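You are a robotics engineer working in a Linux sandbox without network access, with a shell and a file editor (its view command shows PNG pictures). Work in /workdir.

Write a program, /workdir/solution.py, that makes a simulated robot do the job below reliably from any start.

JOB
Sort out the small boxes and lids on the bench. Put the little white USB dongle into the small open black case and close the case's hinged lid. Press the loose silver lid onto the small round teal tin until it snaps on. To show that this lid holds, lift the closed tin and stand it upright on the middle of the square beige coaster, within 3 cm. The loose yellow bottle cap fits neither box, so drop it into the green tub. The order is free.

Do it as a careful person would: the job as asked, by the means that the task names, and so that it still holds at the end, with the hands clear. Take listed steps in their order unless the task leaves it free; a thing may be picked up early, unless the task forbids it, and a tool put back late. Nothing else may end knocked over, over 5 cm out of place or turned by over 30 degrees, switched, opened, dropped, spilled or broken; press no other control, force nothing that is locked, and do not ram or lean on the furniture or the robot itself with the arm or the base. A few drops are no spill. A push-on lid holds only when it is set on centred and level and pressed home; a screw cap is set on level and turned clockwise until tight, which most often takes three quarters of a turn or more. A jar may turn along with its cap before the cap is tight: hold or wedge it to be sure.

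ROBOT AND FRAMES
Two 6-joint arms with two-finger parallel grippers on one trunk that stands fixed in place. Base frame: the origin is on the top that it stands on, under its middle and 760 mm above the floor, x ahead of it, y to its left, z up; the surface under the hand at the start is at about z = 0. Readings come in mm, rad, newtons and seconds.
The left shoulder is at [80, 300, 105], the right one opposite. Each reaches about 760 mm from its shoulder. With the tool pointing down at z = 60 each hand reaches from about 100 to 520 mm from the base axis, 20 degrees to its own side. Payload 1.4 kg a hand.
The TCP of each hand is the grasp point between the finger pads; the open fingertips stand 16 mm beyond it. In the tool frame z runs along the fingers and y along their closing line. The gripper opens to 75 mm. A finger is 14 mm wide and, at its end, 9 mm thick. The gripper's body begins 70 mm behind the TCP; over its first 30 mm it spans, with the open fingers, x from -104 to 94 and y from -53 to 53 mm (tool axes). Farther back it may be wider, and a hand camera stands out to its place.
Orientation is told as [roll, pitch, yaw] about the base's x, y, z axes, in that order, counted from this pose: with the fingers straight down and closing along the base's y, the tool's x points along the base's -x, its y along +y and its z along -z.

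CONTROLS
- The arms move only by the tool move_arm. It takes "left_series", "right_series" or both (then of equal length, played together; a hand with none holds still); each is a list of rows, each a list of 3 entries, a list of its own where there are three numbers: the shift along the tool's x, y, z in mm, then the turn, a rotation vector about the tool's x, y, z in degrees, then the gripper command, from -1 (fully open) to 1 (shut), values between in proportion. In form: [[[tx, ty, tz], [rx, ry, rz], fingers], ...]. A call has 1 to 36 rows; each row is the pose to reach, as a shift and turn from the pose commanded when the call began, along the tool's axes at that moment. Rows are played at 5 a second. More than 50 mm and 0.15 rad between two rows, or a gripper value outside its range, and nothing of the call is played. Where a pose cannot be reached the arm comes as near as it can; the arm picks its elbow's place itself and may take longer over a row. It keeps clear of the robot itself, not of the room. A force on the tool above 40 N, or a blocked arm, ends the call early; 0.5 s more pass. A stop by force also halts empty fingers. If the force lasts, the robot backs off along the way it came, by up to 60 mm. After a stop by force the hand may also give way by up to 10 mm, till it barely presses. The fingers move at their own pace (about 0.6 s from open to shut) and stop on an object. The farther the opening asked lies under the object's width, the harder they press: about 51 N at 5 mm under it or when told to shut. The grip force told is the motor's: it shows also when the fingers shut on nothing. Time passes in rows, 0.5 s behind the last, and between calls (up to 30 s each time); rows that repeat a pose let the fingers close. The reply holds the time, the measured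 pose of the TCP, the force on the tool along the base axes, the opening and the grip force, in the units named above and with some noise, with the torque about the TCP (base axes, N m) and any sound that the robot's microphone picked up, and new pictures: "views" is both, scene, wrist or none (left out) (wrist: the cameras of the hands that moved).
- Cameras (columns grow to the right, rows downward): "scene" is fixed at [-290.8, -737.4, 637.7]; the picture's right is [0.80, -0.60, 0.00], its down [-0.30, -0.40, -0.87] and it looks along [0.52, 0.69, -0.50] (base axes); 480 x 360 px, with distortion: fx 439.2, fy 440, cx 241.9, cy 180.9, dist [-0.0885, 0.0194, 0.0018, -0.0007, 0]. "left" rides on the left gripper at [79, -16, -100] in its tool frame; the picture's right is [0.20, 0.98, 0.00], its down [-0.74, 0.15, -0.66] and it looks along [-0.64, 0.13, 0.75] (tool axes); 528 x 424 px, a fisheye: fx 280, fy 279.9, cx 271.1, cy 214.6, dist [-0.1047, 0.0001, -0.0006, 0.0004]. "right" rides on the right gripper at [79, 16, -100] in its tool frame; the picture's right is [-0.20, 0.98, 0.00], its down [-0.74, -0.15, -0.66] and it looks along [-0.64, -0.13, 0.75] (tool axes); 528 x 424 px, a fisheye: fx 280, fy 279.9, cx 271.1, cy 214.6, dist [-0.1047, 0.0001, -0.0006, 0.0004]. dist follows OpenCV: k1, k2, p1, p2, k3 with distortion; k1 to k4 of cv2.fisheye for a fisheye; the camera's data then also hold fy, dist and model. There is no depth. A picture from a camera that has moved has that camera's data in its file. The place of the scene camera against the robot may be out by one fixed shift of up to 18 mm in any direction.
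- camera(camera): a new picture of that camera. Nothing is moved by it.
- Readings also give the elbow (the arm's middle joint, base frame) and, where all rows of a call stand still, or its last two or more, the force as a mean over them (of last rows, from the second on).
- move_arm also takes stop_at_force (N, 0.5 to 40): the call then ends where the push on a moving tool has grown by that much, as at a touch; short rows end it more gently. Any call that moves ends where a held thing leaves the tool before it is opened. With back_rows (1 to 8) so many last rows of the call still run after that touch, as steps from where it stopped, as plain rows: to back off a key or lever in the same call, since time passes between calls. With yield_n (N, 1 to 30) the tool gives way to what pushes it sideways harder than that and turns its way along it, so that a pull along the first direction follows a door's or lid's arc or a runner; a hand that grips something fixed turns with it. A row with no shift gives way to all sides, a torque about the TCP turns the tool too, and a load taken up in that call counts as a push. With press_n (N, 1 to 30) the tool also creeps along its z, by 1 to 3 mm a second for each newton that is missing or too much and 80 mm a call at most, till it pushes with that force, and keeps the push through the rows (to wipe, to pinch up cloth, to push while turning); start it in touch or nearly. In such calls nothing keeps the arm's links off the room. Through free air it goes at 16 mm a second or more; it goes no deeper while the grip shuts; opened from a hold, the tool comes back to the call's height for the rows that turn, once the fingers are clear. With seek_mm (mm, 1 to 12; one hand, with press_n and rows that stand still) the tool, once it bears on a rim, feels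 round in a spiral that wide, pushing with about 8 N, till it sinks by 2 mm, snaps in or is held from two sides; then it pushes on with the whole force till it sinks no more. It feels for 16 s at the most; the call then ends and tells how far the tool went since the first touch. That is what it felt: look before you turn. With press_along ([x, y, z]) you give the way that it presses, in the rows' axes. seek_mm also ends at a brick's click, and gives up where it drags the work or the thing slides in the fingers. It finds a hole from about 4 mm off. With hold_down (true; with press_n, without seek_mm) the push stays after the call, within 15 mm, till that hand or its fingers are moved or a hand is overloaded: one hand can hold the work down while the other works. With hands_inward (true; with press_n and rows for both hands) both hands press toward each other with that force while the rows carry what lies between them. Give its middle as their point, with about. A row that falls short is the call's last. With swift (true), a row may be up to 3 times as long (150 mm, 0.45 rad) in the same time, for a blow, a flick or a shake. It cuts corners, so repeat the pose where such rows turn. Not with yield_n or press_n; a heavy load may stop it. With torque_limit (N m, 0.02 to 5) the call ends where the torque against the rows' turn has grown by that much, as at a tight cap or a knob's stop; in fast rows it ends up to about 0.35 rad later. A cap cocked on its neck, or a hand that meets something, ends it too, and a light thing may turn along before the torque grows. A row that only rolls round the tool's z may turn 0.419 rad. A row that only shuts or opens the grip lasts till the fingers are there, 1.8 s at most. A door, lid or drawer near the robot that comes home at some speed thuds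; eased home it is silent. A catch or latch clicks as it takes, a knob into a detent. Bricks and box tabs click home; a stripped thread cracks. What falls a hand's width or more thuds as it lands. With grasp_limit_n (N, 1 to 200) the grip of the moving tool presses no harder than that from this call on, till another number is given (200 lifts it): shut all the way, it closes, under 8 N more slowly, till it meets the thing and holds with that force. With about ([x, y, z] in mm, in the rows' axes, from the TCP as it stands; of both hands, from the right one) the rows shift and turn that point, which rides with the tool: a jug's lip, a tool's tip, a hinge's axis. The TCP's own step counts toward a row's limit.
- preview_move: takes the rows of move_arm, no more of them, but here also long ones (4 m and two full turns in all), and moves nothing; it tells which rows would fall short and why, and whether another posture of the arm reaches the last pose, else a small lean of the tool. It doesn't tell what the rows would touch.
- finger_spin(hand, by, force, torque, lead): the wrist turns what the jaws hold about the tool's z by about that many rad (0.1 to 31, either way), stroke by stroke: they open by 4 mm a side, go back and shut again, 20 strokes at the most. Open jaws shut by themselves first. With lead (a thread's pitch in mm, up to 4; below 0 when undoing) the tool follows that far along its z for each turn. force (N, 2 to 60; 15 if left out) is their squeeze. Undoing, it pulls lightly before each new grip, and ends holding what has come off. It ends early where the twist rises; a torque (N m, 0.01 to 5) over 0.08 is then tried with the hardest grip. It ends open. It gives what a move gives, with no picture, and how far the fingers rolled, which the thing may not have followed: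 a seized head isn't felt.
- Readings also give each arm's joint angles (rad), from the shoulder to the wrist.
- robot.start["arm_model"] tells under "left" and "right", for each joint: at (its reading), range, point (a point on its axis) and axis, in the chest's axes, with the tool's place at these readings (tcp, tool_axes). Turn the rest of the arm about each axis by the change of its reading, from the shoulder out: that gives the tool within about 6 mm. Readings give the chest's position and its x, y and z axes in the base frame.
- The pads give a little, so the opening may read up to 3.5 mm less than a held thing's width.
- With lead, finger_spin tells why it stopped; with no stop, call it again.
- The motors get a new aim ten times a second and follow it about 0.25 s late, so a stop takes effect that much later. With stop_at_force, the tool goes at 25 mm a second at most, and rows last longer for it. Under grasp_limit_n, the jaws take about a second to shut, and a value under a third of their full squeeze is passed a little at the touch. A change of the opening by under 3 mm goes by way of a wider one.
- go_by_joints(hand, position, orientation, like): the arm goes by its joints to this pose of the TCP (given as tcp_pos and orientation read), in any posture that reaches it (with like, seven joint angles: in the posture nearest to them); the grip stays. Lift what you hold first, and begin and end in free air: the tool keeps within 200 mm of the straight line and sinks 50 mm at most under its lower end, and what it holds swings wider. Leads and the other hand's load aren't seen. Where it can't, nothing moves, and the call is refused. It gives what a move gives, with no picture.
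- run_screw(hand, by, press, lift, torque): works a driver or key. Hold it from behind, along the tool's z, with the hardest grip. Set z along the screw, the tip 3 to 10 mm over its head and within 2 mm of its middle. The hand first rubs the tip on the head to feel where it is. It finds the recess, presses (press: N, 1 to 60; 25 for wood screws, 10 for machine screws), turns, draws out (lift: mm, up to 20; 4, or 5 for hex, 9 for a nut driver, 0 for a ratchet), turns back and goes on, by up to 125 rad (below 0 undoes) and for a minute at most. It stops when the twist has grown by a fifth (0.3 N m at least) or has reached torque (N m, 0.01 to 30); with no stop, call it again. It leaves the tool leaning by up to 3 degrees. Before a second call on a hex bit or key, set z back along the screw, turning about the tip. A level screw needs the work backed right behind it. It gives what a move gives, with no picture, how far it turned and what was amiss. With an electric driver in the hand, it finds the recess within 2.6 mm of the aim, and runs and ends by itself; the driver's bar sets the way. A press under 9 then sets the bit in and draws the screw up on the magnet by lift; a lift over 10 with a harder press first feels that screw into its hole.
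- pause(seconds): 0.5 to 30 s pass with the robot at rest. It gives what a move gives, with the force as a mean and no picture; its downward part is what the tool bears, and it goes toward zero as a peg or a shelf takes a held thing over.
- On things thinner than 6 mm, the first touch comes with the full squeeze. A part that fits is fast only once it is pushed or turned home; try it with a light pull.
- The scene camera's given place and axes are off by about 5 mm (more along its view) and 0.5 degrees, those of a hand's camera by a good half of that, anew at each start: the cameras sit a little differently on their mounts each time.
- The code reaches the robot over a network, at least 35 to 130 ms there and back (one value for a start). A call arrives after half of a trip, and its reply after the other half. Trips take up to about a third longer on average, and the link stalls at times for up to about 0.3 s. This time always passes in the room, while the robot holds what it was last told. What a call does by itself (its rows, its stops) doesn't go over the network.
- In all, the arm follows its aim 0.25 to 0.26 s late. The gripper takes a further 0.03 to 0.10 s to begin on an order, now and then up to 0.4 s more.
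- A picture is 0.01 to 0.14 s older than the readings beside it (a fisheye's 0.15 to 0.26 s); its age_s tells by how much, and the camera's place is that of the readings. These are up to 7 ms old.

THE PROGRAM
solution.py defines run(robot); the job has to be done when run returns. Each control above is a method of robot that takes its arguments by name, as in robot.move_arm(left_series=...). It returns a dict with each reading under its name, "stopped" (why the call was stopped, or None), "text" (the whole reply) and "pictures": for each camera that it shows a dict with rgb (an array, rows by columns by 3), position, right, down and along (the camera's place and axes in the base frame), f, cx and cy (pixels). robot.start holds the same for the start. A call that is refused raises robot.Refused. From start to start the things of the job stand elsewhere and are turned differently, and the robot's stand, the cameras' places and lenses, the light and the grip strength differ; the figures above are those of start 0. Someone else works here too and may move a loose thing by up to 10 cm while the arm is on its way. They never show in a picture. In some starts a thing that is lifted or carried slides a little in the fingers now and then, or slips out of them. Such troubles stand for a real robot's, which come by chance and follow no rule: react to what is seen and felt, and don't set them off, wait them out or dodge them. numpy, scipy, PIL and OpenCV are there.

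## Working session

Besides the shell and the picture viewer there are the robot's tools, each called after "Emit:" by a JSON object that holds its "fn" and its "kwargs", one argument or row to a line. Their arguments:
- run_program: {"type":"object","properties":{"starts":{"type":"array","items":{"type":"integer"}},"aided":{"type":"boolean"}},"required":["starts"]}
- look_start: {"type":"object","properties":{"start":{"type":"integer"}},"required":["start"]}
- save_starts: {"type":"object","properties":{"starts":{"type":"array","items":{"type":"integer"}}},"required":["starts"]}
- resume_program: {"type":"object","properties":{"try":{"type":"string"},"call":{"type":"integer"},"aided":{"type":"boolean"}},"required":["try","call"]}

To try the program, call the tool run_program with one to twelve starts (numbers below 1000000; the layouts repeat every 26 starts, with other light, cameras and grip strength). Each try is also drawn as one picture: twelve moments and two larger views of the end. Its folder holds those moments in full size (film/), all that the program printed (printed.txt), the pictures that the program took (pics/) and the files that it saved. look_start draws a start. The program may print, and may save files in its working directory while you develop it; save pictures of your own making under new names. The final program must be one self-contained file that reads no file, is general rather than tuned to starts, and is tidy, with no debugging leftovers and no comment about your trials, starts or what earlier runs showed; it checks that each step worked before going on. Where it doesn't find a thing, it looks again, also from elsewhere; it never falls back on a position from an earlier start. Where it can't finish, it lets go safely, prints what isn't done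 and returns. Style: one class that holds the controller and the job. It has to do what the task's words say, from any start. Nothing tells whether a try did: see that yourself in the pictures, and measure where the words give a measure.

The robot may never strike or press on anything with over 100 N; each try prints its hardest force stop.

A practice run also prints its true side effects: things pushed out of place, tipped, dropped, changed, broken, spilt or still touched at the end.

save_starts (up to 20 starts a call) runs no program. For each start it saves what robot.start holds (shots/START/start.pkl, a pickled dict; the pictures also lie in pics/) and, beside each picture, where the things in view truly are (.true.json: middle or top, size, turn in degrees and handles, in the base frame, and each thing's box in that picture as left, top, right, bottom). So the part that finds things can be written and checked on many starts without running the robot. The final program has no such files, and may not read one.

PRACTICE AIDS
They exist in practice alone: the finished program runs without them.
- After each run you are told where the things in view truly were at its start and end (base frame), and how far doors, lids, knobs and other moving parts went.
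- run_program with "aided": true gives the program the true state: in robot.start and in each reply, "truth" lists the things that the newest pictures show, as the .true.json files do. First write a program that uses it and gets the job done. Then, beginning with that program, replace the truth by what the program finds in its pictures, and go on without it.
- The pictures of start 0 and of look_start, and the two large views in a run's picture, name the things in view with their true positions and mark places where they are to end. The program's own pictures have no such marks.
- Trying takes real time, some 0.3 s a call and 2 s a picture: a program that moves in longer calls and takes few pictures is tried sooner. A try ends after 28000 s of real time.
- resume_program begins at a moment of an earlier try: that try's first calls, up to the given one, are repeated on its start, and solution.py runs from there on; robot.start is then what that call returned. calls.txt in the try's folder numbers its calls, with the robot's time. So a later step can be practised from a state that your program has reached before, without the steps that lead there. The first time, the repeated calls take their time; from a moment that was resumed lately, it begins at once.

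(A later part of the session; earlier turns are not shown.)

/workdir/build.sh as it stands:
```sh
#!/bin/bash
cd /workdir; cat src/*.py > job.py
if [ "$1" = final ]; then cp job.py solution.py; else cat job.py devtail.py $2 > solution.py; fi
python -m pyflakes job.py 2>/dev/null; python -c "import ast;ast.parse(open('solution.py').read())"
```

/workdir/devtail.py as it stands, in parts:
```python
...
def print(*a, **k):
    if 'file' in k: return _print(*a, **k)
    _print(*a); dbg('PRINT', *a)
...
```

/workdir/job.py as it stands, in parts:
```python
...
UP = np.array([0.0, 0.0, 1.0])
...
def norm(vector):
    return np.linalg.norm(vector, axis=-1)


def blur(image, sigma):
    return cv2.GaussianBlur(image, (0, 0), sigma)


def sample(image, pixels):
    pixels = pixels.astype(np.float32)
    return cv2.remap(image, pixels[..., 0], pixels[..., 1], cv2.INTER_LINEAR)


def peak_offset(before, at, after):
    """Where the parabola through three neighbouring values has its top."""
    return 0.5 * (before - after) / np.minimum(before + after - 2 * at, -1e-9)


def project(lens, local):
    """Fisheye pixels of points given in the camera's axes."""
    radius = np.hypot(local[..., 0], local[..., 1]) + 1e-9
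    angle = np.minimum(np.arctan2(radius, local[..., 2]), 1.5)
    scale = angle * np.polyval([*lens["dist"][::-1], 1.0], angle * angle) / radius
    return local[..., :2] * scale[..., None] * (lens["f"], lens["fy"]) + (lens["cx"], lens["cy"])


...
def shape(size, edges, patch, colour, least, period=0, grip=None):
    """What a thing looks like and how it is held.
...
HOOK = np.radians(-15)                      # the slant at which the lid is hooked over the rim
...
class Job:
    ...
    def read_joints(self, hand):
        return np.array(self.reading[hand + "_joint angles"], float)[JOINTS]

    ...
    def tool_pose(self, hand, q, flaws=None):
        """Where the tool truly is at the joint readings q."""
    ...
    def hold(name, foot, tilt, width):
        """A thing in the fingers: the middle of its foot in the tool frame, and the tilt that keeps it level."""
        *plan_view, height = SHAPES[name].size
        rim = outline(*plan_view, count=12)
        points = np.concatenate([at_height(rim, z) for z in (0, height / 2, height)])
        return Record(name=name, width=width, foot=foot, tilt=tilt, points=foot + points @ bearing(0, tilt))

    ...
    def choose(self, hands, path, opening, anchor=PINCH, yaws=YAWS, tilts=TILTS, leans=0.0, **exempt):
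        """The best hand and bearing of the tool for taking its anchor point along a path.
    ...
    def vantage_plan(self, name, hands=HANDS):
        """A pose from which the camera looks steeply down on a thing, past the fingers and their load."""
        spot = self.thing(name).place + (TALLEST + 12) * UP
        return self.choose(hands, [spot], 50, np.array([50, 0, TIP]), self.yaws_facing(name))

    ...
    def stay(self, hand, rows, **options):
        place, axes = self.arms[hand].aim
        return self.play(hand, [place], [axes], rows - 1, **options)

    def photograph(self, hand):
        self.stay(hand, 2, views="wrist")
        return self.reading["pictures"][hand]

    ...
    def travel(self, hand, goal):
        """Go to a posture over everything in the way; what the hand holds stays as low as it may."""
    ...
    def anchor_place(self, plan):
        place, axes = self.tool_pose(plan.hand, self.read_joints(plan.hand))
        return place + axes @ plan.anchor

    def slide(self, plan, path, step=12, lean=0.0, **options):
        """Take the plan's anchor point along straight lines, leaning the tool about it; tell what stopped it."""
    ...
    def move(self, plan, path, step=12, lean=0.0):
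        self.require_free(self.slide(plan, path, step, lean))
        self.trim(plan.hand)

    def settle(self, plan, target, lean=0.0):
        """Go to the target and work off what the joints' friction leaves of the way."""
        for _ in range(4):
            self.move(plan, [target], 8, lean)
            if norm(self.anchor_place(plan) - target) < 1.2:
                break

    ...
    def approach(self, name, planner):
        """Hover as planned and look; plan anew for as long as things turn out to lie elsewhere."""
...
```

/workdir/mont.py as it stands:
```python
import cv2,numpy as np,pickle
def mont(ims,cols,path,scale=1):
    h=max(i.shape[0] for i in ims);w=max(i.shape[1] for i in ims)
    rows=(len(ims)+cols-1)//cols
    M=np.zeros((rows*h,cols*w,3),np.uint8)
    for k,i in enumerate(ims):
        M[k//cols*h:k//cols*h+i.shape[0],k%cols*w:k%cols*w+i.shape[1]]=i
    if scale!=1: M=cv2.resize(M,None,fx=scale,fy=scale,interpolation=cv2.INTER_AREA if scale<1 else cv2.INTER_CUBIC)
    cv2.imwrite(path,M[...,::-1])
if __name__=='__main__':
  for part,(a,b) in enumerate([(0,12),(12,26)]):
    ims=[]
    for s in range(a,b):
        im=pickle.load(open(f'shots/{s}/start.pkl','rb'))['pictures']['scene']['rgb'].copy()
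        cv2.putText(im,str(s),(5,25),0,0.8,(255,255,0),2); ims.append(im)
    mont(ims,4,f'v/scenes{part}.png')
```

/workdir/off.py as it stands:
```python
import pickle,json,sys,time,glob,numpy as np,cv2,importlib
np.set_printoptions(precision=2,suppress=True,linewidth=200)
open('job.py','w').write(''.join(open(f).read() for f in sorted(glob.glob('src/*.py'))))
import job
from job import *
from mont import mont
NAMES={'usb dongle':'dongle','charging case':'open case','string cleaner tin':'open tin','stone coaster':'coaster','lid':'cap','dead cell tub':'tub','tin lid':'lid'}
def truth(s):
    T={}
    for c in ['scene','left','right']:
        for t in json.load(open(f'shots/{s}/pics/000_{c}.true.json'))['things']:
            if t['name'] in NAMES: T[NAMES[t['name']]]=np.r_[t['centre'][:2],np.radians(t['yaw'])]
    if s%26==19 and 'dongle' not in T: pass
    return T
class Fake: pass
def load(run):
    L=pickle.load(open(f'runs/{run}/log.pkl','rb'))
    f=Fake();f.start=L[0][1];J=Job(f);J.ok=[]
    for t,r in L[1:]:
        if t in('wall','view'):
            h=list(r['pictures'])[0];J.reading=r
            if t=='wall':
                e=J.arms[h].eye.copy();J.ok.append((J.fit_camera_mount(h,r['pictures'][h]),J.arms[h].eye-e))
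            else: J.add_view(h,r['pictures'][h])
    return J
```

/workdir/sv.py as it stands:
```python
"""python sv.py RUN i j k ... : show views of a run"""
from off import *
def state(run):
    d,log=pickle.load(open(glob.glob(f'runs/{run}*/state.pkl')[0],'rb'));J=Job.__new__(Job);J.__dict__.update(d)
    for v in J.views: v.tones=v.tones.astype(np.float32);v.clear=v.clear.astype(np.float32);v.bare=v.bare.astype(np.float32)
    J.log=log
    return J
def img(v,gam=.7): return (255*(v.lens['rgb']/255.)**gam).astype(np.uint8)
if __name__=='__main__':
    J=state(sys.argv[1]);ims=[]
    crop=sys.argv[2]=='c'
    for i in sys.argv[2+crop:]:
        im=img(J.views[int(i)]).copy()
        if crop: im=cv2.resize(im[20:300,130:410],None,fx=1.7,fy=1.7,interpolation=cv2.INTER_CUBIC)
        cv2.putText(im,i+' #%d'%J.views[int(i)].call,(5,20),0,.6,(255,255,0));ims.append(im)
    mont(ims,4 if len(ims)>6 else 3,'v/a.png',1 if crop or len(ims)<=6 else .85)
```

Emit:
{"fn": "resume_program", "kwargs": {
  "try": "016_start60",
  "call": 129
}}

```text
start 60: the program ran to its end; ended at 603 s after 67 calls; force stops 0; side effects: string tin/cap is still touched; string tin was dragged, not carried; picture: runs/025_start60/film.png
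truly, at the start (base frame, mm): usb dongle middle [172.0, 227.0, 4.0], turned 21.0 degrees; charging case middle [386.0, 268.0, 15.0], turned -139.0 degrees; charging case lid middle [412.0, 238.0, 58.0], turned to 100.0 degrees (shut 0.0, open 100.0); string cleaner tin middle [142.0, 13.0, 39.0], turned -127.0 degrees; stone coaster middle [281.0, 147.0, 6.0], turned 79.0 degrees; lid middle [250.0, -110.0, 7.0], turned 0.0 degrees; dead cell tub middle [321.0, -301.0, 35.0], turned 151.0 degrees; tin lid middle [350.0, -30.0, 6.0], turned 0.0 degrees; headphones middle [270.0, 630.0, 37.0], turned 80.0 degrees
truly, at the end (base frame, mm): charging case middle [386.0, 268.0, 15.0], turned -139.0 degrees; charging case lid middle [386.0, 268.0, 36.0], turned to -0.0 degrees (shut 0.0, open 100.0); string cleaner tin middle [161.0, 51.0, 39.0], turned -128.0 degrees; stone coaster middle [281.0, 147.0, 6.0], turned 79.0 degrees; lid middle [327.0, -302.0, 11.0], turned 15.0 degrees; dead cell tub middle [321.0, -301.0, 35.0], turned 151.0 degrees; tin lid middle [154.0, 56.0, 111.0], turned -121.0 degrees; headphones middle [270.0, 630.0, 37.0], turned 80.0 degrees; marker pen middle [50.0, 730.0, 9.0], turned 70.0 degrees; pen pot middle [380.0, 790.0, 49.0], turned 0.0 degrees
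truly, parts that move: charging case lid turns from 0 (shut) to 100 (open) degrees: 100 at the start, -0 to 100 on the way, -0 at the end
2 -2 | [14.3 -1.6 79.2] F1 [-7.2 -1.7 77.6] F7 moved [-7.3 -1.6] yaw 74
0 3 | [12.1  3.1 80.1] F0 [-9.   2.7 77.6] F3 moved [-10.6   2.4] yaw 60
0 -3 | [11.9 -3.3 80.1] F0 [-0.2  0.3 78.5] F-1! moved [-2.5  0.8] yaw -37
2 2 | [13.5  2.1 80.2] F0 [-10.5   2.6  73.8] F-1 moved [-8.7  2.3] yaw 74
0 0 | [11.4 -0.4 78.6] F1 [-0.7 -0.  78.5] F0! moved [-2.7  0.1] yaw -21
0 2 | [12.1  2.8 80. ] F-1 [-12.6   2.8  74.6] F-1 moved [-9.3  2.1] yaw 88
0 -2 | [11.9 -1.4 80. ] F-0 [-13.   -2.1  73.8] F1 moved [-6.7 -2.3] yaw -35
Traceback (most recent call last):
  File "solution.py", line 1189, in run
    EXPERIMENT(job)
    ~~~~~~~~~~^^^^^
  File "solution.py", line 1220, in EXPERIMENT
    ax=p.axes;old=m;p,m=ready(k)
                        ~~~~~^^^
  File "solution.py", line 1206, in ready
    p=J.choose([h],[m+z*UP for z in(100,80,90,70)],68,arm.held.foot,yaws=np.radians([60+7*k,-60-7*k][k%2]+np.array([0,30,-30,60])),tilts=[0],leans=[HOOK,HOOK,0,0],ignore='open tin');J.travel(h,p.q)
                                                                                                                                                                                      ~~~~~~~~^^^^^^^
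  File "solution.py", line 879, in travel
    self.require_free(self.run_through(hand, [routes[0, best], routes[-1, best], goal], 25 if arm.held else 40))
    ~~~~~~~~~~~~~~~~~^^^^^^^^^^^^^^^^^^^^^^^^^^^^^^^^^^^^^^^^^^^^^^^^^^^^^^^^^^^^^^^^^^^^^^^^^^^^^^^^^^^^^^^^^^^
  File "solution.py", line 810, in require_free
    raise RuntimeError(f"a move was cut short: {stopped}")
RuntimeError: a move was cut short: right hand out of reach, approached as far as the arm can
```

```bash
cd /workdir && grep -v "\*" runs/025*/debug.txt | grep -B3 "out of reach" | head -5 | cut -c1-300; cat > x8.py <<'EOF'
RESUME=('016_start60',129)
def EXPERIMENT(J):
    h='right';arm=J.arms[h];arm.opening=0;S=J.shots=[]
    arm.held=J.hold('lid',np.array([2,0,16.8]),0.0,48)
    def ready(k):
        J.approach('open tin',lambda:J.vantage_plan('open tin',[h]))
        arm.held=J.hold('lid',np.array([1.8,0,17.3]),0.0,48)
        m=J.things['open tin'].place
        p=J.choose([h],[m+z*UP for z in(100,80,90,70)],68,arm.held.foot,yaws=np.radians([74]),tilts=[0],leans=[HOOK,HOOK,0,0],ignore='open tin');J.travel(h,p.q)
        return p,m
    def shot(t,p,m):
        J.stay(h,1);pic=J.photograph(h);S.append((t,pic,J.tool_pose(h,J.read_joints(h)),(J.anchor_place(p)-m)@p.axes*(1,1,-1),J.reading[h+'_mean force'],m,p.axes))
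    R=np.radians
    for k,(a,b) in enumerate([(0,0),(2,-2),(0,3),(2,2),(0,-3)]):
        p,m=ready(k)
        x=p.axes[:,0]*(1,1,0);y=p.axes[:,1];o=m+a*x+b*y
        J.move(p,[o+13*x+z*UP for z in(96,84)],5,R(-18))
        J.settle(p,o+12*x+79.5*UP,R(-18));shot('start %d %d'%(a,b),p,m)
        for d,z,l in[(2,79.5,18),(-1,79.5,18),(-4,79.5,18),(-5,76.5,15),(-6,75.5,8),(-7,74.5,0)]:
            J.slide(p,[o+d*x+z*UP],2,R(-l));shot('%d %.1f %d'%(d,z,l),p,m)
        e=J.anchor_place(p)
        if k==0 and e[2]<76:
            for u,v in[(0,4),(0,0),(0,-4),(0,0),(4,0),(8,0),(4,0),(0,0)]:
                J.slide(p,[e+u*x+v*y],2);shot('in %d %d'%(u,v),p,m)
        J.move(p,[e+5.5*UP+3*y,e+5.5*UP-3*y,e+5.5*UP+3*y,e+5.5*UP-3*y,e+6*UP,e+18*UP],6)
EOF
./build.sh dev x8.py
```

```text
193 t588 r look<approach n2 {'views': 'wrist'} tcp [164.9  84.8 130. ] z [ 3.1 11.5] F [0.6 2.6 1.2] gap 47.1  
194 t593 r travel<approach n4  tcp [167.4  96.2 131.7] z [ 3.2 11.8] F [1.7 2.6 1.8] gap 47.1  
195 t594 r look<approach n2 {'views': 'wrist'} tcp [167.4  96.2 131.7] z [ 3.2 11.8] F [0.5 1.9 0.8] gap 47.1  
196 t603 r travel<ready n22  tcp [149.6  55.2 122.4] z [  9.4 -10.1] F [ 0.1  0.5 -1.1] gap 47.1  {'right hand out of reach, approached as far as the arm can': 'row 19 (row 19: joint 4, 6 at its end (1 is at the shoulder); short by 2.0 mm and 0.052 rad)'}
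--
```

Emit:
{"fn": "resume_program", "kwargs": {
  "try": "016_start60",
  "call": 129
}}

```text
start 60: the program ran to its end; ended at 633 s after 159 calls; force stops 0; side effects: string tin/cap is still touched; picture: runs/026_start60/film.png
truly, at the start (base frame, mm): usb dongle middle [172.0, 227.0, 4.0], turned 21.0 degrees; charging case middle [386.0, 268.0, 15.0], turned -139.0 degrees; charging case lid middle [412.0, 238.0, 58.0], turned to 100.0 degrees (shut 0.0, open 100.0); string cleaner tin middle [142.0, 13.0, 39.0], turned -127.0 degrees; stone coaster middle [281.0, 147.0, 6.0], turned 79.0 degrees; lid middle [250.0, -110.0, 7.0], turned 0.0 degrees; dead cell tub middle [321.0, -301.0, 35.0], turned 151.0 degrees; tin lid middle [350.0, -30.0, 6.0], turned 0.0 degrees; headphones middle [270.0, 630.0, 37.0], turned 80.0 degrees
truly, at the end (base frame, mm): charging case middle [386.0, 268.0, 15.0], turned -139.0 degrees; charging case lid middle [386.0, 268.0, 36.0], turned to -0.0 degrees (shut 0.0, open 100.0); string cleaner tin middle [152.0, 42.0, 39.0], turned -125.0 degrees; stone coaster middle [281.0, 147.0, 6.0], turned 79.0 degrees; lid middle [327.0, -302.0, 11.0], turned 15.0 degrees; dead cell tub middle [321.0, -301.0, 35.0], turned 151.0 degrees; tin lid middle [153.0, 43.0, 98.0], turned -2.0 degrees; headphones middle [270.0, 630.0, 37.0], turned 80.0 degrees; marker pen middle [50.0, 730.0, 9.0], turned 70.0 degrees; pen pot middle [380.0, 790.0, 49.0], turned 0.0 degrees
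truly, parts that move: charging case lid turns from 0 (shut) to 100 (open) degrees: 100 at the start, -0 to 100 on the way, -0 at the end
```

```bash
cd /workdir && cat > t14.py <<'EOF'
from sv import *
J=state(sys.argv[1]);ims=[]
for i in map(int,sys.argv[2:]):
    t,pic=J.shots[i][:2]
    im=(255*(pic['rgb']/255.)**.7).astype(np.uint8)
    im=cv2.resize(im[70:220,205:325],None,fx=3.2,fy=3.2,interpolation=cv2.INTER_CUBIC).copy()
    cv2.putText(im,'%d %s'%(i,t),(5,20),0,.6,(255,255,0));ims.append(im)
mont(ims,4,'v/a.png')
print([(i,s[0],s[3].round(1).tolist()) for i,s in enumerate(J.shots) if s[0].startswith('-7')])
EOF
python t14.py 026 0 2 4 6
```

```text
[(6, '-7 74.5 0', [-7.6, -0.6, 74.9]), (21, '-7 74.5 0', [-5.2, -1.5, 73.8]), (28, '-7 74.5 0', [-7.5, 2.7, 74.6]), (35, '-7 74.5 0', [-6.6, 1.0, 73.9]), (42, '-7 74.5 0', [-7.4, -2.7, 74.3])]
```

View /workdir/v/a.png

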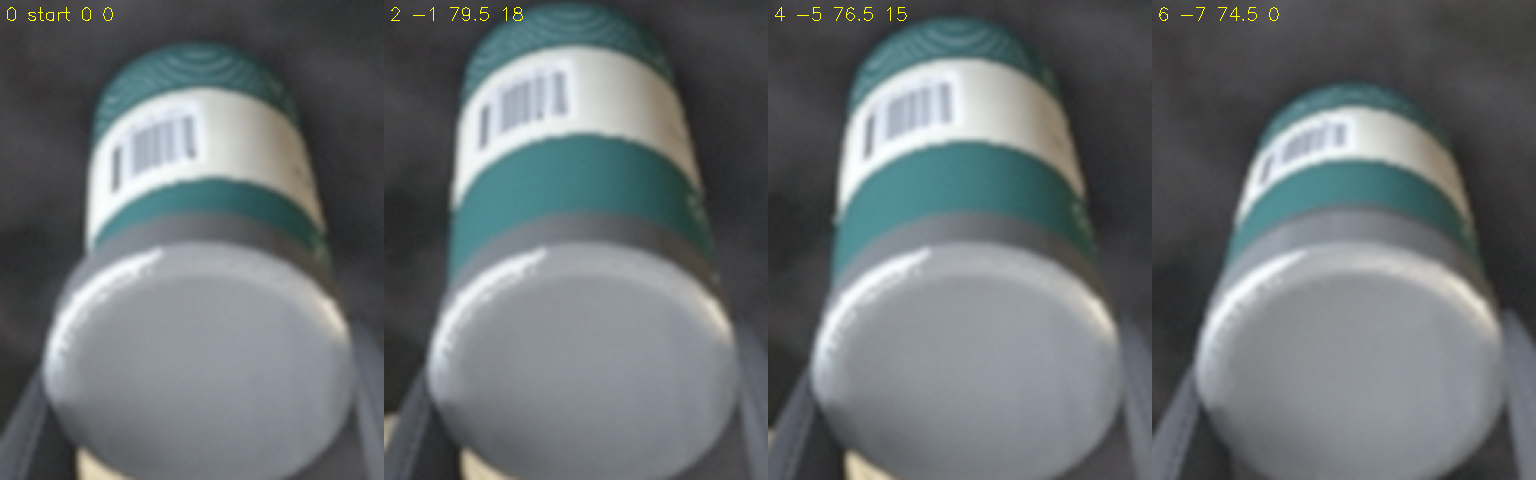

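```bash
cd /workdir && cat > t15.py <<'EOF'
from sv import *
J=state(sys.argv[1]);arm=J.arms['right']
Z=np.array([22.,47.])
def fit(s,free_z=False):
    t,pic,(P,A),rel,F,m,ax=s
    C=P+A@arm.eye;CA=A@arm.eye_axes
    foot=P+A@np.array([1.8,0,17.3])
    tone=blur(np.log(pic['rgb'].astype(np.float32)+8),.6)[...,0]
    f=np.arctan2(*(C-foot)[1::-1]);dist=norm((C-foot)[:2]);half=np.arccos(23/dist)
    def pts(v,sh=0):
        up=np.array([v[2],v[3],1.]);z=v[4:6] if free_z else Z
        top=np.r_[v[:2],78];a=f+np.linspace(-1.0,1.0,21)+sh
        ring=23*np.c_[np.cos(a),np.sin(a),-np.cos(a)*v[2]-np.sin(a)*v[3]]
        out=[top+(h-78)*up+ring for h in z]
        for sg in(-1,1):
            a=f+sg*half;out.append(top+23*np.array([np.cos(a),np.sin(a),0])+(np.linspace(z[0]+4,z[1]-4,8)+sh*20-78)[:,None]*up)
        return project(pic,(np.concatenate(out)-C)@CA)
    start=foot[:2] if not t.startswith(('start','2 ')) else m[:2]
    v=np.r_[start,0,0,Z]
    for reach in(7,4,2,2):
        g=pts(v);tg=pts(v,.01)-g;n=tg[:,::-1]*(-1,1)/norm(tg)[:,None];off=np.arange(-reach,reach+.1,.25)
        pr=sample(tone,g[:,None]+off[:,None]*n[:,None]);lin=np.exp(pr);sl=np.abs(lin[:,4:]-lin[:,:-4]);k=np.clip(sl.argmax(1),1,sl.shape[1]-2);r=np.arange(len(g))
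        found=g+n*(off[k+2]+.25*np.clip(peak_offset(sl[r,k-1],sl[r,k],sl[r,k+1]),-1,1))[:,None]
        res=least_squares(lambda w:np.r_[np.sum((pts(w)-found)*n,1)/.3,w[2:4]/prior,(w[4:]-Z)/10],v,loss='soft_l1',x_scale=[1,1,.01,.01,1,1]);v=res.x
    d=(np.r_[v[:2],0]-foot)@ax
    return v,d[:2],np.degrees(np.r_[v[2:4],0]@ax)[:2],res.cost
prior=1e-4
for i in(0,15,22): print(fit(J.shots[i],True))
Z=np.mean([fit(J.shots[i],True)[0][4:] for i in(0,15,22)],0);print(Z)
for prior in(1e-4,.02):
  for i,s in enumerate(J.shots):
    v,d,tl,c=fit(s);print('%2d %-11s lid %s  tin-lid %s tilt %s cost %.0f F%.0f'%(i,s[0],s[3].round(1),d.round(2),tl.round(1),c,s[4][2])) if prior>.01 else None
EOF
python t15.py 026
```

```text
(array([136.04,   9.7 ,  -0.  ,  -0.  ,  25.72,  53.72]), array([-7.22,  0.87]), array([0., 0.]), np.float64(16.94691323173314))
(array([140.84,  14.91,  -0.  ,  -0.  ,  25.1 ,  53.24]), array([-9.55,  1.64]), array([ 0., -0.]), np.float64(12.616904758665369))
(array([142.13,  17.38,  -0.  ,   0.  ,  24.96,  52.89]), array([-6.61, -1.56]), array([0., 0.]), np.float64(17.134541022430128))
[25.26 53.28]
 0 start 0 0   lid [12.   0.1 79.6]  tin-lid [-7.59  0.94] tilt [-0.2  0.2] cost 16 F1
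 1 2 79.5 18   lid [ 2.5  0.2 78.9]  tin-lid [2.57 0.82] tilt [ 0.1 -0.1] cost 15 F-1
 2 -1 79.5 18  lid [-0.4 -0.5 78.7]  tin-lid [3.4  0.66] tilt [-0.8 -0. ] cost 19 F-1
 3 -4 79.5 18  lid [-3.6  0.2 78.4]  tin-lid [3.89 0.56] tilt [0.  0.1] cost 19 F-1
 4 -5 76.5 15  lid [-5.8 -0.6 76.8]  tin-lid [3.55 0.45] tilt [-0.2  0.1] cost 12 F-1
 5 -6 75.5 8   lid [-7.4 -0.8 75.6]  tin-lid [3.56 0.45] tilt [-0.3  0. ] cost 13 F-1
 6 -7 74.5 0   lid [-7.6 -0.6 74.9]  tin-lid [3.16 0.44] tilt [-0.5  0.3] cost 28 F-1
 7 in 0 4      lid [-8.5  1.8 74.7]  tin-lid [ 3.12 -0.04] tilt [-0.6  0.8] cost 27 F-0
 8 in 0 0      lid [-8.6 -0.5 74.7]  tin-lid [3.12 0.04] tilt [-0.6  0.5] cost 26 F0
 9 in 0 -4     lid [-8.6 -4.3 75.3]  tin-lid [2.63 0.53] tilt [-1.1 -1.9] cost 36 F-0
10 in 0 0      lid [-8.9 -2.5 75.5]  tin-lid [2.67 0.64] tilt [-1.3 -1.6] cost 34 F0
11 in 4 0      lid [-4.5 -1.9 74.1]  tin-lid [2.15 0.43] tilt [ 0.9 -0.6] cost 29 F0
12 in 8 0      lid [-0.6 -1.9 74.4]  tin-lid [1.93 0.46] tilt [ 2.5 -0. ] cost 48 F1
13 in 4 0      lid [-5.4 -1.2 74.9]  tin-lid [2.93 0.61] tilt [-0.4 -0. ] cost 28 F-1
14 in 0 0      lid [-8.6 -1.2 75. ]  tin-lid [3.1  0.33] tilt [-2.4  0. ] cost 26 F-1
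15 start 2 -2  lid [13.  -1.8 80.1]  tin-lid [-9.51  1.64] tilt [-0.1 -0. ] cost 14 F0
16 2 79.5 18   lid [ 6.  -2.1 78.8]  tin-lid [-1.84  1.68] tilt [ 0.  -0.1] cost 13 F-1
17 -1 79.5 18  lid [ 2.5 -2.1 78.9]  tin-lid [-0.44  1.06] tilt [-0. -0.] cost 20 F-1
18 -4 79.5 18  lid [-0.  -1.5 77.7]  tin-lid [2.   0.82] tilt [ 0.  -0.1] cost 15 F-1
19 -5 76.5 15  lid [-3.4 -2.3 76. ]  tin-lid [3.43 0.33] tilt [-0.3  0.2] cost 19 F-1
20 -6 75.5 8   lid [-4.6 -1.7 75.5]  tin-lid [3.31 0.15] tilt [-0.2 -0. ] cost 22 F-1
21 -7 74.5 0   lid [-5.2 -1.5 73.8]  tin-lid [3.34 0.34] tilt [-0.7  0.2] cost 21 F-1
22 start 0 3   lid [11.6  2.6 79.4]  tin-lid [-6.27 -1.39] tilt [0.3 0.2] cost 15 F1
23 2 79.5 18   lid [ 1.8  2.6 79.2]  tin-lid [ 0.11 -0.96] tilt [0.1 0. ] cost 17 F-1
24 -1 79.5 18  lid [-1.3  2.6 79.2]  tin-lid [ 1.84 -0.37] tilt [-0.3  0.3] cost 18 F-1
25 -4 79.5 18  lid [-5.   2.7 79.4]  tin-lid [2.96 0.07] tilt [-1.   0.2] cost 16 F-1
26 -5 76.5 15  lid [-6.5  2.7 77.5]  tin-lid [3.18 0.21] tilt [-0.2  0.2] cost 18 F-1
27 -6 75.5 8   lid [-6.7  2.5 75.1]  tin-lid [3.65 0.27] tilt [-0.   0.1] cost 17 F-1
28 -7 74.5 0   lid [-7.5  2.7 74.6]  tin-lid [3.22 0.22] tilt [-0.5  0.1] cost 22 F-1
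29 start 2 2   lid [14.3  2.1 80.2]  tin-lid [-8.17 -1.24] tilt [0.2 0.1] cost 15 F1
30 2 79.5 18   lid [ 4.1  2.3 79. ]  tin-lid [-1.18 -1.22] tilt [0.  0.1] cost 17 F-1
31 -1 79.5 18  lid [ 0.6  2.4 79.5]  tin-lid [ 0.09 -0.94] tilt [-0.  0.] cost 16 F-1
32 -4 79.5 18  lid [-2.5  1.7 79.4]  tin-lid [ 1.77 -0.45] tilt [-0.3  0.2] cost 16 F-1
33 -5 76.5 15  lid [-4.1  2.4 76. ]  tin-lid [3.45 0.42] tilt [ 0.1 -0. ] cost 14 F-0
34 -6 75.5 8   lid [-5.5  1.3 76.1]  tin-lid [3.26 0.47] tilt [-0.2  0.2] cost 20 F2
35 -7 74.5 0   lid [-6.6  1.  73.9]  tin-lid [3.19 0.12] tilt [-0.3 -0.1] cost 28 F-1
36 start 0 -3  lid [12.6 -2.5 78.9]  tin-lid [-7.19  2.7 ] tilt [-0.2  0.2] cost 11 F0
37 2 79.5 18   lid [ 1.6 -2.5 79.2]  tin-lid [1.12 1.44] tilt [ 0. -0.] cost 17 F-1
38 -1 79.5 18  lid [-2.1 -2.4 79.3]  tin-lid [3.47 1.  ] tilt [ 0.1 -0.1] cost 14 F-1
39 -4 79.5 18  lid [-4.6 -2.4 79.6]  tin-lid [3.42 0.71] tilt [-0.8 -0.2] cost 17 F-1
40 -5 76.5 15  lid [-5.6 -2.9 76. ]  tin-lid [4.03 0.55] tilt [-0. -0.] cost 14 F-1
41 -6 75.5 8   lid [-6.9 -2.5 75.7]  tin-lid [3.55 0.38] tilt [-0.2 -0. ] cost 18 F-1
42 -7 74.5 0   lid [-7.4 -2.7 74.3]  tin-lid [3.23 0.6 ] tilt [-0.5  0.3] cost 30 F-1
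```

```bash
cd /workdir && grep -n "approach\|PRINT\|pick_up\|look view\|14v" runs/016_start59/debug.txt | grep -v "<approach" | sed -n 1,42p | cut -c1-150; cat t10.py; python - <<'EOF'
from off import *
for s in range(26):
    T=truth(s);print(s,' '.join('%s(%d,%d%s)'%(k.split()[-1][:4],v[0],v[1],',%d'%np.degrees(v[2]) if k in('open case','dongle') else '') for k,v in sorted(T.items())))
EOF
```

```text
39:      * search coaster 14v () -> [378.9 -87.3   0. ] yaw 44 score 0.95 14.0s
40:      * search tub 14v () -> [ 224.4 -426.4    0. ] yaw 41 score 0.95 14.1s
41:      * search open case 14v () -> [396.2 135.4   0. ] yaw 179 score 0.80 21.8s
42:      * search shut case 14v () -> [383.3 136.5   0. ] yaw -1 score 0.46 7.2s
43:      * search open tin 14v () -> [ 179.7 -103.9    0. ] yaw 0 score 0.87 3.7s
44:      * search closed tin 14v () -> [ 181.3 -106.9    0. ] yaw 0 score 0.70 3.5s
45:      * search lid 14v () -> [ 342.1 -235.1    0. ] yaw 0 score 0.96 4.9s
46:      * search cap 14v () -> [ 239.8 -311.2    0. ] yaw 0 score 0.97 4.0s
47:      * search dongle 14v () -> [221.4  66.4   0. ] yaw 156 score 0.84 6.4s
51:      * look view 14 matches 122 play [-0.1, 0.02, 0.04, 0.05, -0.05, 0.06] 3.2s
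53:      * approach tub: right yaw -30 tilt 0 merit 3.31 room 35.0 end [ 223.9 -426.2  105. ] 34.9s
58:      * look view 15 matches 117 play [-0.02, -0.01, -0.05, 0.03, -0.16, 0.04] 3.3s
60:      * approach cap: right yaw 45 tilt 0 merit 3.11 room 17.5 end [ 240.2 -311.2    7.5] 15.3s
61: 42 t131 r move<pick_up n6  tcp [ 240.6 -310.4   40. ] z [-0.3  0.2] F [0.  0.  1.5] gap 51.8  
63: 44 t134 r settle<pick_up n2  tcp [ 241.4 -309.2   17.8] z [0.1 0. ] F [-0.7 -1.1  2. ] gap 51.8  
64: 45 t136 r set_fingers<pick_up n6  tcp [ 241.4 -309.3   17.9] z [ 0.1 -0.2] F [ 0.2 -1.5  0. ] gap 30.0  
65: 46 t138 r move<pick_up n7  tcp [ 241.6 -309.6   45.2] z [ 0.2 -0.2] F [ 0.  -0.2 -2. ] gap 30.0  
66:      * pick_up cap foot [ 2.1 -0.  17.9] tilt 0.0 gap 30.0 28.7s
69:      * look view 16 matches 155 play [0.04, -0.01, -0.01, -0.02, -0.0, -0.06] 4.0s
71:      * approach tub: right yaw -45 tilt 0 merit 4.02 room 18.6 end [ 226.1 -429.7   48. ] 12.3s
82:      * look view 17 matches 217 play [-0.12, 0.01, 0.0, -0.02, -0.02, 0.09] 3.9s
84:      * approach tub: right yaw -30 tilt 0 merit 3.31 room 35.0 end [ 224.3 -426.5  105. ] 9.5s
90:      * look view 18 matches 220 play [-0.01, -0.01, 0.03, 0.06, -0.0, 0.06] 3.6s
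92:      * approach open case: left yaw -138 tilt 0 merit 2.95 room 17.0 end [396.4 134.2 105. ] 16.5s
97:      * look view 19 matches 119 play [0.05, 0.03, 0.02, 0.01, 0.06, -0.13] 3.1s
102:      * look view 20 matches 169 play [-0.04, -0.02, -0.06, -0.04, 0.08, -0.04] 3.6s
104:      * approach dongle: left yaw -20 tilt -36 merit 2.26 room 50.5 end [205.3 126.1  10.6] 42.9s
105: 68 t206 l move<pick_up n7  tcp [201.2 128.   34.5] z [ 31.5 -11.4] F [1.9 1.  0.5] gap 34.1  
107: 70 t208 l settle<pick_up n2  tcp [200.8 128.   19.5] z [ 31.5 -11.3] F [-0.5  0.6  0.3] gap 34.1  
108: 71 t210 l set_fingers<pick_up n6  tcp [200.8 127.4  19.7] z [ 31.6 -11.6] F [ 0.2 -1.8  0.7] gap 12.7  
109: 72 t212 l move<pick_up n7  tcp [202.2 127.6  47.2] z [ 31.6 -11.3] F [-0.9 -1.5 -2.4] gap 12.7  
110:      * pick_up dongle foot [ 7.8  0.  18.7] tilt -36.0 gap 12.7 59.9s
113:      * look view 21 matches 16 play [0.13, -0.01, 0.05, 0.06, -0.01, -0.04] 3.8s
117:      * look view 22 matches 46 play [-0.08, -0.0, 0.03, 0.08, 0.02, 0.06] 4.1s
121:      * look view 23 matches 9 play [-0.06, 0.02, 0.02, 0.0, 0.0, 0.02] 3.2s
125:      * look view 24 matches 55 play [-0.03, -0.04, 0.03, 0.07, 0.0, 0.07] 3.3s
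129:      * look view 25 matches 20 play [-0.04, -0.0, 0.0, 0.02, -0.01, 0.02] 3.7s
131:PRINT Setback: the open case does not stay put
172:      * search coaster 14v () -> [379.3 -87.4   0. ] yaw 45 score 0.95 2.9s
173:      * search tub 14v () -> [ 225.5 -427.9    0. ] yaw 42 score 0.97 2.4s
174:      * search open case 14v () -> [395.7 135.    0. ] yaw 178 score 0.74 8.5s
175:      * search shut case 14v () -> [392.  138.4   0. ] yaw -3 score 0.50 2.1s
from sv import *
J=state('013');rng=np.random.default_rng(int(sys.argv[1]));mv=float(sys.argv[2])
J.reading=pickle.load(open('shots/4/start.pkl','rb'))
for h in HANDS: J.arms[h].held=None
def f(p): return '%s%+.0f/%.0f%s'%(p.hand[0],np.degrees(p.tilt),min(p.room,99),'' if p.merit>-5 else '!!' if p.merit<-50 else '!')
def nominal(n,p): return p.held
for s in range(26):
    T=truth(s)
    if len(T)<7: print(s,'missing',set(NAMES.values())-set(T));continue
    J.things={n:Record(place=np.r_[t[:2],0],yaw=t[2],score=1) for n,t in T.items()};moved=''
    if mv:
        while 1:
            n=rng.choice(list(T));a=rng.uniform(0,7);p=J.things[n].place+mv*np.array([np.cos(a),np.sin(a),0])
            if J.clearance(p[None],ignore=n)>max(SHAPES[n].size[:2])/2+10: J.things[n].place=p;moved='%s->%d,%d'%(n,*p[:2]);break
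    t=time.time();o=[]
    for n,b in(('cap','tub'),('dongle','open case')):
        v=J.vantage_plan(b);p=J.grasp_plan(n,lambda h,held:J.filling_plan(b,h,held));q=J.filling_plan(b,p.hand,nominal(n,p));del J.things[n]
        o+=[n,f(v),f(p)+'w%d'%p.held.width,f(q),'z%d'%q.path[-1][2]]
    o+=['close',f(J.closing_plan())];J.things['shut case']=J.things.pop('open case')
    p=J.grasp_plan('lid',J.capping_plan);o+=['lid',f(p),f(J.vantage_plan('open tin',[p.hand])),f(J.capping_plan(p.hand,nominal('lid',p)))];del J.things['lid']
    J.things['closed tin']=J.things.pop('open tin');c=J.things['coaster'].place+11*UP
    p=J.grasp_plan('closed tin',lambda h,held:J.standing_plan(c,h,held));o+=['tin',f(p),f(J.standing_plan(c,p.hand,nominal('closed tin',p)))];J.things['closed tin'].place=c;o+=[f(J.vantage_plan('closed tin'))]
    l=' '.join(o)
    if '!' in l or '-36' in l or '/-' in l or 'w29' in l or 'z34' in l or (not mv and s in(11,20,21,24)): print(s,l,moved,'%.0fs'%(time.time()-t))
0 cap(250,-260) coas(285,-80) dong(292,107,-172) lid(350,-180) case(422,204,34) tin(101,-110) tub(321,-380)
1 cap(250,-310) coas(359,-4) dong(226,19,0) lid(350,-230) case(357,141,26) tin(171,-145) tub(314,-422)
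2 cap(250,-310) coas(238,-81) dong(215,114,-116) lid(350,-230) case(261,215,-102) tin(136,-74) tub(324,-425)
3 cap(250,-210) coas(246,71) dong(117,91,-27) lid(350,-130) case(284,328,-119) tin(118,-103) tub(319,-305)
4 cap(250,-310) coas(287,1) dong(186,25,-149) lid(350,-230) case(317,216,179) tin(212,-178) tub(276,-491)
5 cap(250,-210) coas(382,14) dong(131,91,122) lid(350,-130) case(355,189,56) tin(256,72) tub(383,-246)
6 cap(250,-210) coas(344,72) dong(158,127,-134) lid(350,-130) case(237,219,-102) tin(143,-90) tub(355,-261)
7 cap(250,-310) coas(383,-82) dong(217,69,158) lid(350,-230) case(394,141,179) tin(185,-106) tub(238,-428)
8 cap(250,-110) coas(281,147) dong(172,227,21) lid(350,-30) case(386,268,-139) tin(142,13) tub(321,-301)
9 cap(250,-210) coas(389,-6) dong(235,54,-112) lid(350,-130) case(367,300,-157) tin(233,-123) tub(318,-324)
10 cap(250,-310) coas(327,-63) dong(222,64,-42) lid(350,-230) case(310,182,106) tin(189,-125) tub(390,-499)
11 cap(250,-310) coas(336,-88) dong(118,-33,17) lid(350,-230) case(359,103,-170) tin(169,-204) tub(365,-486)
12 cap(250,-310) coas(380,-112) dong(186,-4,16) lid(350,-230) case(346,144,146) tin(106,-122) tub(337,-423)
13 cap(250,-210) coas(360,-10) dong(157,110,32) lid(350,-130) case(313,160,-34) tin(116,27) tub(323,-392)
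14 cap(250,-260) coas(315,63) dong(218,193,-67) lid(350,-180) case(356,222,138) tin(145,24) tub(287,-416)
15 cap(250,-310) coas(371,-117) dong(251,21,-155) lid(350,-230) case(397,127,-172) tin(178,-81) tub(291,-478)
16 cap(250,-210) coas(240,112) dong(190,32,-103) lid(350,-130) case(426,182,-33) tin(200,-114) tub(255,-317)
17 cap(250,-210) coas(304,-9) dong(165,112,-64) lid(350,-130) case(431,217,75) tin(143,-150) tub(355,-323)
18 cap(250,-210) coas(362,67) dong(262,167,68) lid(350,-130) case(304,321,-109) tin(107,-91) tub(287,-382)
19 cap(250,-310) coas(376,-41) lid(350,-230) case(270,207,135) tin(175,-170) tub(375,-353)
20 cap(250,-310) coas(347,3) dong(284,113,-4) lid(350,-230) case(280,180,-47) tin(209,-163) tub(398,-347)
21 cap(250,-260) coas(401,-36) dong(318,181,-136) lid(350,-180) case(238,150,-66) tin(171,37) tub(266,-410)
22 cap(250,-310) coas(296,-3) dong(224,92,98) lid(350,-230) case(368,150,167) tin(202,-157) tub(247,-412)
23 cap(250,-260) coas(292,-52) dong(180,42,35) lid(350,-180) case(415,247,49) tin(237,-194) tub(345,-371)
24 cap(250,-260) coas(294,6) dong(236,116,156) lid(350,-180) case(189,192,152) tin(256,-186) tub(302,-391)
25 cap(250,-110) coas(390,78) dong(337,226,157) lid(350,-30) case(404,359,-70) tin(164,97) tub(275,-255)
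```

```bash
cd /workdir && for r in 016_start62 016_start63 016_start57; do echo $r; grep -A9 "approach tub.*  48" runs/$r/debug.txt | head -8 | cut -c1-140; done; echo; for r in 016_start56 016_start61 016_start57; do echo $r; grep "search open case\|search shut case\|put_away\|close_case\|approach open case" runs/$r/debug.txt | sed -n 3,30p | grep -v "tub" | cut -c1-130 | tail -n +6 | head -17; done
```

```text
016_start62
      * approach tub: right yaw -15 tilt -12 merit 3.70 room 18.4 end [ 396.3 -493.1   48. ] 11.8s
 51 t155 r move<settle n5  tcp [ 394.6 -493.5   97.9] z [11.3 -3.1] F [ 2.3 -1.5  0.9] gap 30.0  
 52 t156 r settle<put_away n2  tcp [ 395.  -493.7   98.5] z [11.4 -3.1] F [-3.1  1.1 -0.8] gap 30.0  
 53 t157 r settle<put_away n2  tcp [ 396.8 -492.7   98. ] z [11.6 -3.3] F [ 2.2 -2.2  1.2] gap 30.0  
 54 t160 r move<put_away n9  tcp [ 397.5 -491.6   74.3] z [12.8 -2.7] F [-3.1 -1.3 14.9] gap 30.0  
 55 t162 r set_fingers<put_away n6  tcp [ 395.9 -495.2   73.8] z [12.6 -3.2] F [-6.9 -3.2 14.4] gap 39.9  
 56 t164 r move<put_away n8  tcp [ 396.  -492.   116.2] z [11.9 -3.2] F [-1.7  0.5 -0.6] gap 40.2  
 57 t169 r travel<approach n23  tcp [ 349.9 -516.6  120.2] z [-0.1  0.1] F [ 2.9 -3.1  1. ] gap 40.2  
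016_start63
      * approach tub: right yaw 15 tilt 0 merit 3.92 room 16.9 end [ 342.2 -494.1   48. ] 11.6s
 49 t146 r move<settle n5  tcp [ 343.9 -493.5   97.8] z [-0.  0.] F [-2.6 -0.3  0.2] gap 30.3  
 50 t147 r settle<put_away n2  tcp [ 343.9 -493.5   97.8] z [-0.  0.] F [-0.6  1.   0.7] gap 30.3  
 51 t148 r settle<put_away n2  tcp [ 343.4 -493.2   96.1] z [-0.1  0.1] F [ 1.3 -0.4  0.2] gap 30.3  
 52 t151 r move<put_away n9  tcp [ 343.2 -492.6   74.4] z [ 0.3 -0.3] F [-4.9  0.2 17.9] gap 30.3  
 53 t153 r set_fingers<put_away n6  tcp [ 341.7 -490.    74.6] z [-0.1  0.5] F [-7.3  4.2 16.9] gap 39.5  
 54 t155 r move<put_away n8  tcp [ 344.3 -492.2  115.1] z [0.1 0.3] F [-2.1  2.2 -0.8] gap 40.2  
 55 t157 r travel<approach n6  tcp [ 384.7 -466.   123.5] z [ 0. -0.] F [-3.2  0.4 -0.6] gap 40.2  
016_start57
      * approach tub: right yaw -0 tilt -12 merit 3.52 room 9.7 end [ 394.2 -227.    48. ] 9.0s
 49 t148 r move<settle n5  tcp [ 393.1 -226.6   99.6] z [12.1  0. ] F [-1.4 -0.8  0.9] gap 30.4  
 50 t149 r settle<put_away n2  tcp [ 393.7 -226.5   98.4] z [11.8 -0.1] F [-3.6 -0.1 -0.8] gap 30.4  
 51 t151 r move<put_away n9  tcp [ 392.9 -226.7   67.8] z [11.6 -0.1] F [0.7 0.1 1. ] gap 30.4  
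 52 t153 r set_fingers<put_away n6  tcp [ 392.4 -227.8   65.9] z [11.6  0. ] F [3.2 0.8 0.6] gap 40.2  
 53 t156 r move<put_away n8  tcp [ 395.1 -225.9  116.3] z [11.8 -0. ] F [-1.9 -0.8 -1. ] gap 40.2  
 54 t160 r travel<approach n19  tcp [ 381.9 -272.5  120.2] z [ 0.1 -0.4] F [ 0.1  0.7 -0.1] gap 40.2  
 55 t162 r set_fingers<approach n6  tcp [ 381.1 -271.2  119.8] z [-0.1 -0.4] F [1.8 0.7 0.4] gap 50.3  

016_start56
      * search open case 1v (8,) -> [299.3 221.9   0. ] yaw 181 score 0.80 0.3s
      * approach open case: left yaw 1 tilt 0 merit 3.18 room 19.0 end [299.3 221.9 105. ] 17.5s
      * search open case 1v (8,) -> [298.1 221.8   0. ] yaw 181 score 0.61 0.1s
      * approach open case: left yaw 90 tilt 0 merit 3.02 room 6.6 end [298.  224.8  14. ] 14.4s
 75 t206 l move<put_away n8  tcp [297.5 227.4  33. ] z [-0.1  0.1] F [-0.8  0.   8. ] gap 12.6  
 76 t209 l set_fingers<put_away n6  tcp [298.1 227.5  32.9] z [ 0.  -0.1] F [ 1.6  0.8 11.2] gap 21.3  
 77 t211 l move<put_away n7  tcp [299.2 227.1  75.3] z [-0.1 -0.1] F [ 0.7  0.6 -1.9] gap 21.4  
      * search open case 1v (8,) -> [302.6 221.7   0. ] yaw 181 score 0.77 0.3s
      * approach open case: left yaw 1 tilt 0 merit 3.18 room 19.0 end [302.6 221.7 105. ] 14.3s
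      * search open case 1v (8,) -> [299.5 221.7   0. ] yaw 180 score 0.80 0.1s
      * approach open case: left yaw -15 tilt 0 merit 3.35 room 48.9 end [299.5 233.7  56. ] 16.7s
 84 t232 l move<close_case n7  tcp [301.5 152.   85. ] z [-0.2 -0.1] F [0.8 1.3 0.9] gap 0.1  
 85 t236 l move<close_case n22  tcp [300.1 233.7  65. ] z [-0.4  0. ] F [ 2.  -0.9  0.2] gap 0.1  
 86 t244 l touch_down<close_case n35 {'stop_at_force': 6} tcp [300.7 233.9  56.6] z [-0.4  0. ] F [-0.5  0.   2.4] gap 0.1 stopped
 87 t246 l move<close_case n8  tcp [302.8 232.7 103.9] z [ 0.3 -0.1] F [ 0.6 -0.3 -1.2] gap 0.1  
 88 t247 l look<close_case n2 {'views': 'wrist'} tcp [302.8 232.7 103.9] z [ 0.3 -0.1] F [ 0.1 -0.2 -0.2] gap 0.1  
      * search open case 1v (25,) -> [296.6 223.4   0. ] yaw 91 score 0.49 0.2s
016_start61
      * approach open case: left yaw 24 tilt 0 merit 3.14 room 19.0 end [362.7 298.8 105. ] 13.8s
      * search open case 1v (8,) -> [365.5 291.6   0. ] yaw 203 score 0.50 0.1s
      * search open case 1v (130,) -> [363.1 298.8   0. ] yaw 203 score 0.51 0.3s
      * approach open case: left yaw 120 tilt 0 merit 2.59 room 5.1 end [364.3 294.4  14. ] 21.3s
 73 t210 l settle<put_away n2  tcp [363.6 296.3  57.4] z [0.1 0.1] F [ 0.7 -0.4  0.9] gap 12.6  
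 74 t210 l settle<put_away n2  tcp [363.6 296.3  57.4] z [0.1 0.1] F [-0.5 -0.8  1.1] gap 12.6  
 75 t212 l settle<put_away n2  tcp [363.3 296.6  55.8] z [0. 0.] F [ 0.3 -0.5  1.1] gap 12.6  
 76 t214 l move<put_away n7  tcp [363.9 297.3  33.6] z [0.1 0. ] F [ 0.1 -0.2  4.6] gap 12.6  
 77 t216 l set_fingers<put_away n6  tcp [364.  296.6  33.5] z [0.2 0. ] F [ 0.3 -0.1  5.8] gap 21.6  
 78 t218 l move<put_away n7  tcp [364.  296.3  73.2] z [ 0. -0.] F [ 0.4  0.2 -2. ] gap 21.6  
      * search open case 1v (8,) -> [366.7 301.    0. ] yaw 202 score 0.81 0.2s
      * approach open case: left yaw 22 tilt 0 merit 3.11 room 19.0 end [366.7 301.  105. ] 12.2s
      * search open case 1v (8,) -> [366.9 301.3   0. ] yaw 203 score 0.70 0.2s
      * approach open case: left yaw 23 tilt 0 merit 3.34 room 37.1 end [362.2 312.3  56. ] 12.3s
 85 t237 l move<close_case n7  tcp [395.4 238.9  83.5] z [-0.2 -0.1] F [ 1.1 -0.5  1.8] gap 0.2  
 86 t242 l move<close_case n21  tcp [364.  312.5  65.7] z [-0.4 -0.1] F [ 2.8 -0.1  0.1] gap 0.2  
 87 t248 l touch_down<close_case n34 {'stop_at_force': 6} tcp [364.3 311.9  57.7] z [-0.1 -0.1] F [-0.6 -0.7  1.2] gap 0.2 stopped
016_start57
      * approach open case: left yaw 59 tilt 0 merit 3.11 room 19.0 end [341.9 201.1 105. ] 18.2s
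      * search open case 1v (8,) -> [344.4 203.6   0. ] yaw 60 score 0.64 0.1s
      * approach open case: left yaw -30 tilt 0 merit 3.12 room 6.5 end [347.  202.1  14. ] 12.9s
 71 t208 l settle<put_away n2  tcp [347.5 201.5  55.7] z [0. 0.] F [ 0.1 -1.   0.3] gap 12.5  
 72 t209 l settle<put_away n2  tcp [347.5 201.5  55.7] z [0. 0.] F [ 1.3 -0.1  1.5] gap 12.5  
 73 t210 l settle<put_away n2  tcp [348.6 201.4  55.9] z [ 0.1 -0.1] F [-2.3  1.3 -0.2] gap 12.5  
 74 t212 l move<put_away n8  tcp [347.8 200.9  32.8] z [ 0.2 -0. ] F [ 0.8 -0.2  4.4] gap 12.5  
 75 t214 l set_fingers<put_away n6  tcp [348.  201.5  32.8] z [ 0.2 -0. ] F [-0.2 -0.8  4.9] gap 21.7  
 76 t216 l move<put_away n7  tcp [348.5 201.1  72.8] z [0.1 0. ] F [ 0.6 -0.1 -1. ] gap 21.6  
      * search open case 1v (8,) -> [344.2 202.9   0. ] yaw 60 score 0.70 0.3s
      * approach open case: left yaw 60 tilt 0 merit 3.11 room 19.0 end [344.2 202.9 105. ] 13.9s
      * search open case 1v (8,) -> [345.2 202.4   0. ] yaw 60 score 0.87 0.1s
      * approach open case: left yaw 60 tilt 0 merit 3.23 room 63.7 end [355.6 196.4  56. ] 14.4s
 83 t237 l move<close_case n7  tcp [286.  239.4  82.9] z [-0.2  0.1] F [ 1.1 -0.6  1.4] gap 0.1  
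 84 t242 l move<close_case n21  tcp [355.8 197.5  66. ] z [-0.2  0. ] F [ 2.8 -0.8 -0.3] gap 0.1  
 85 t248 l touch_down<close_case n35 {'stop_at_force': 6} tcp [356.3 197.4  56.9] z [-0.2  0. ] F [-1.5  0.5  0.3] gap 0.1 stopped
 86 t250 l move<close_case n8  tcp [357.2 197.6 103.4] z [-0.2  0. ] F [ 0.1 -1.7 -0.6] gap 0.1  
```

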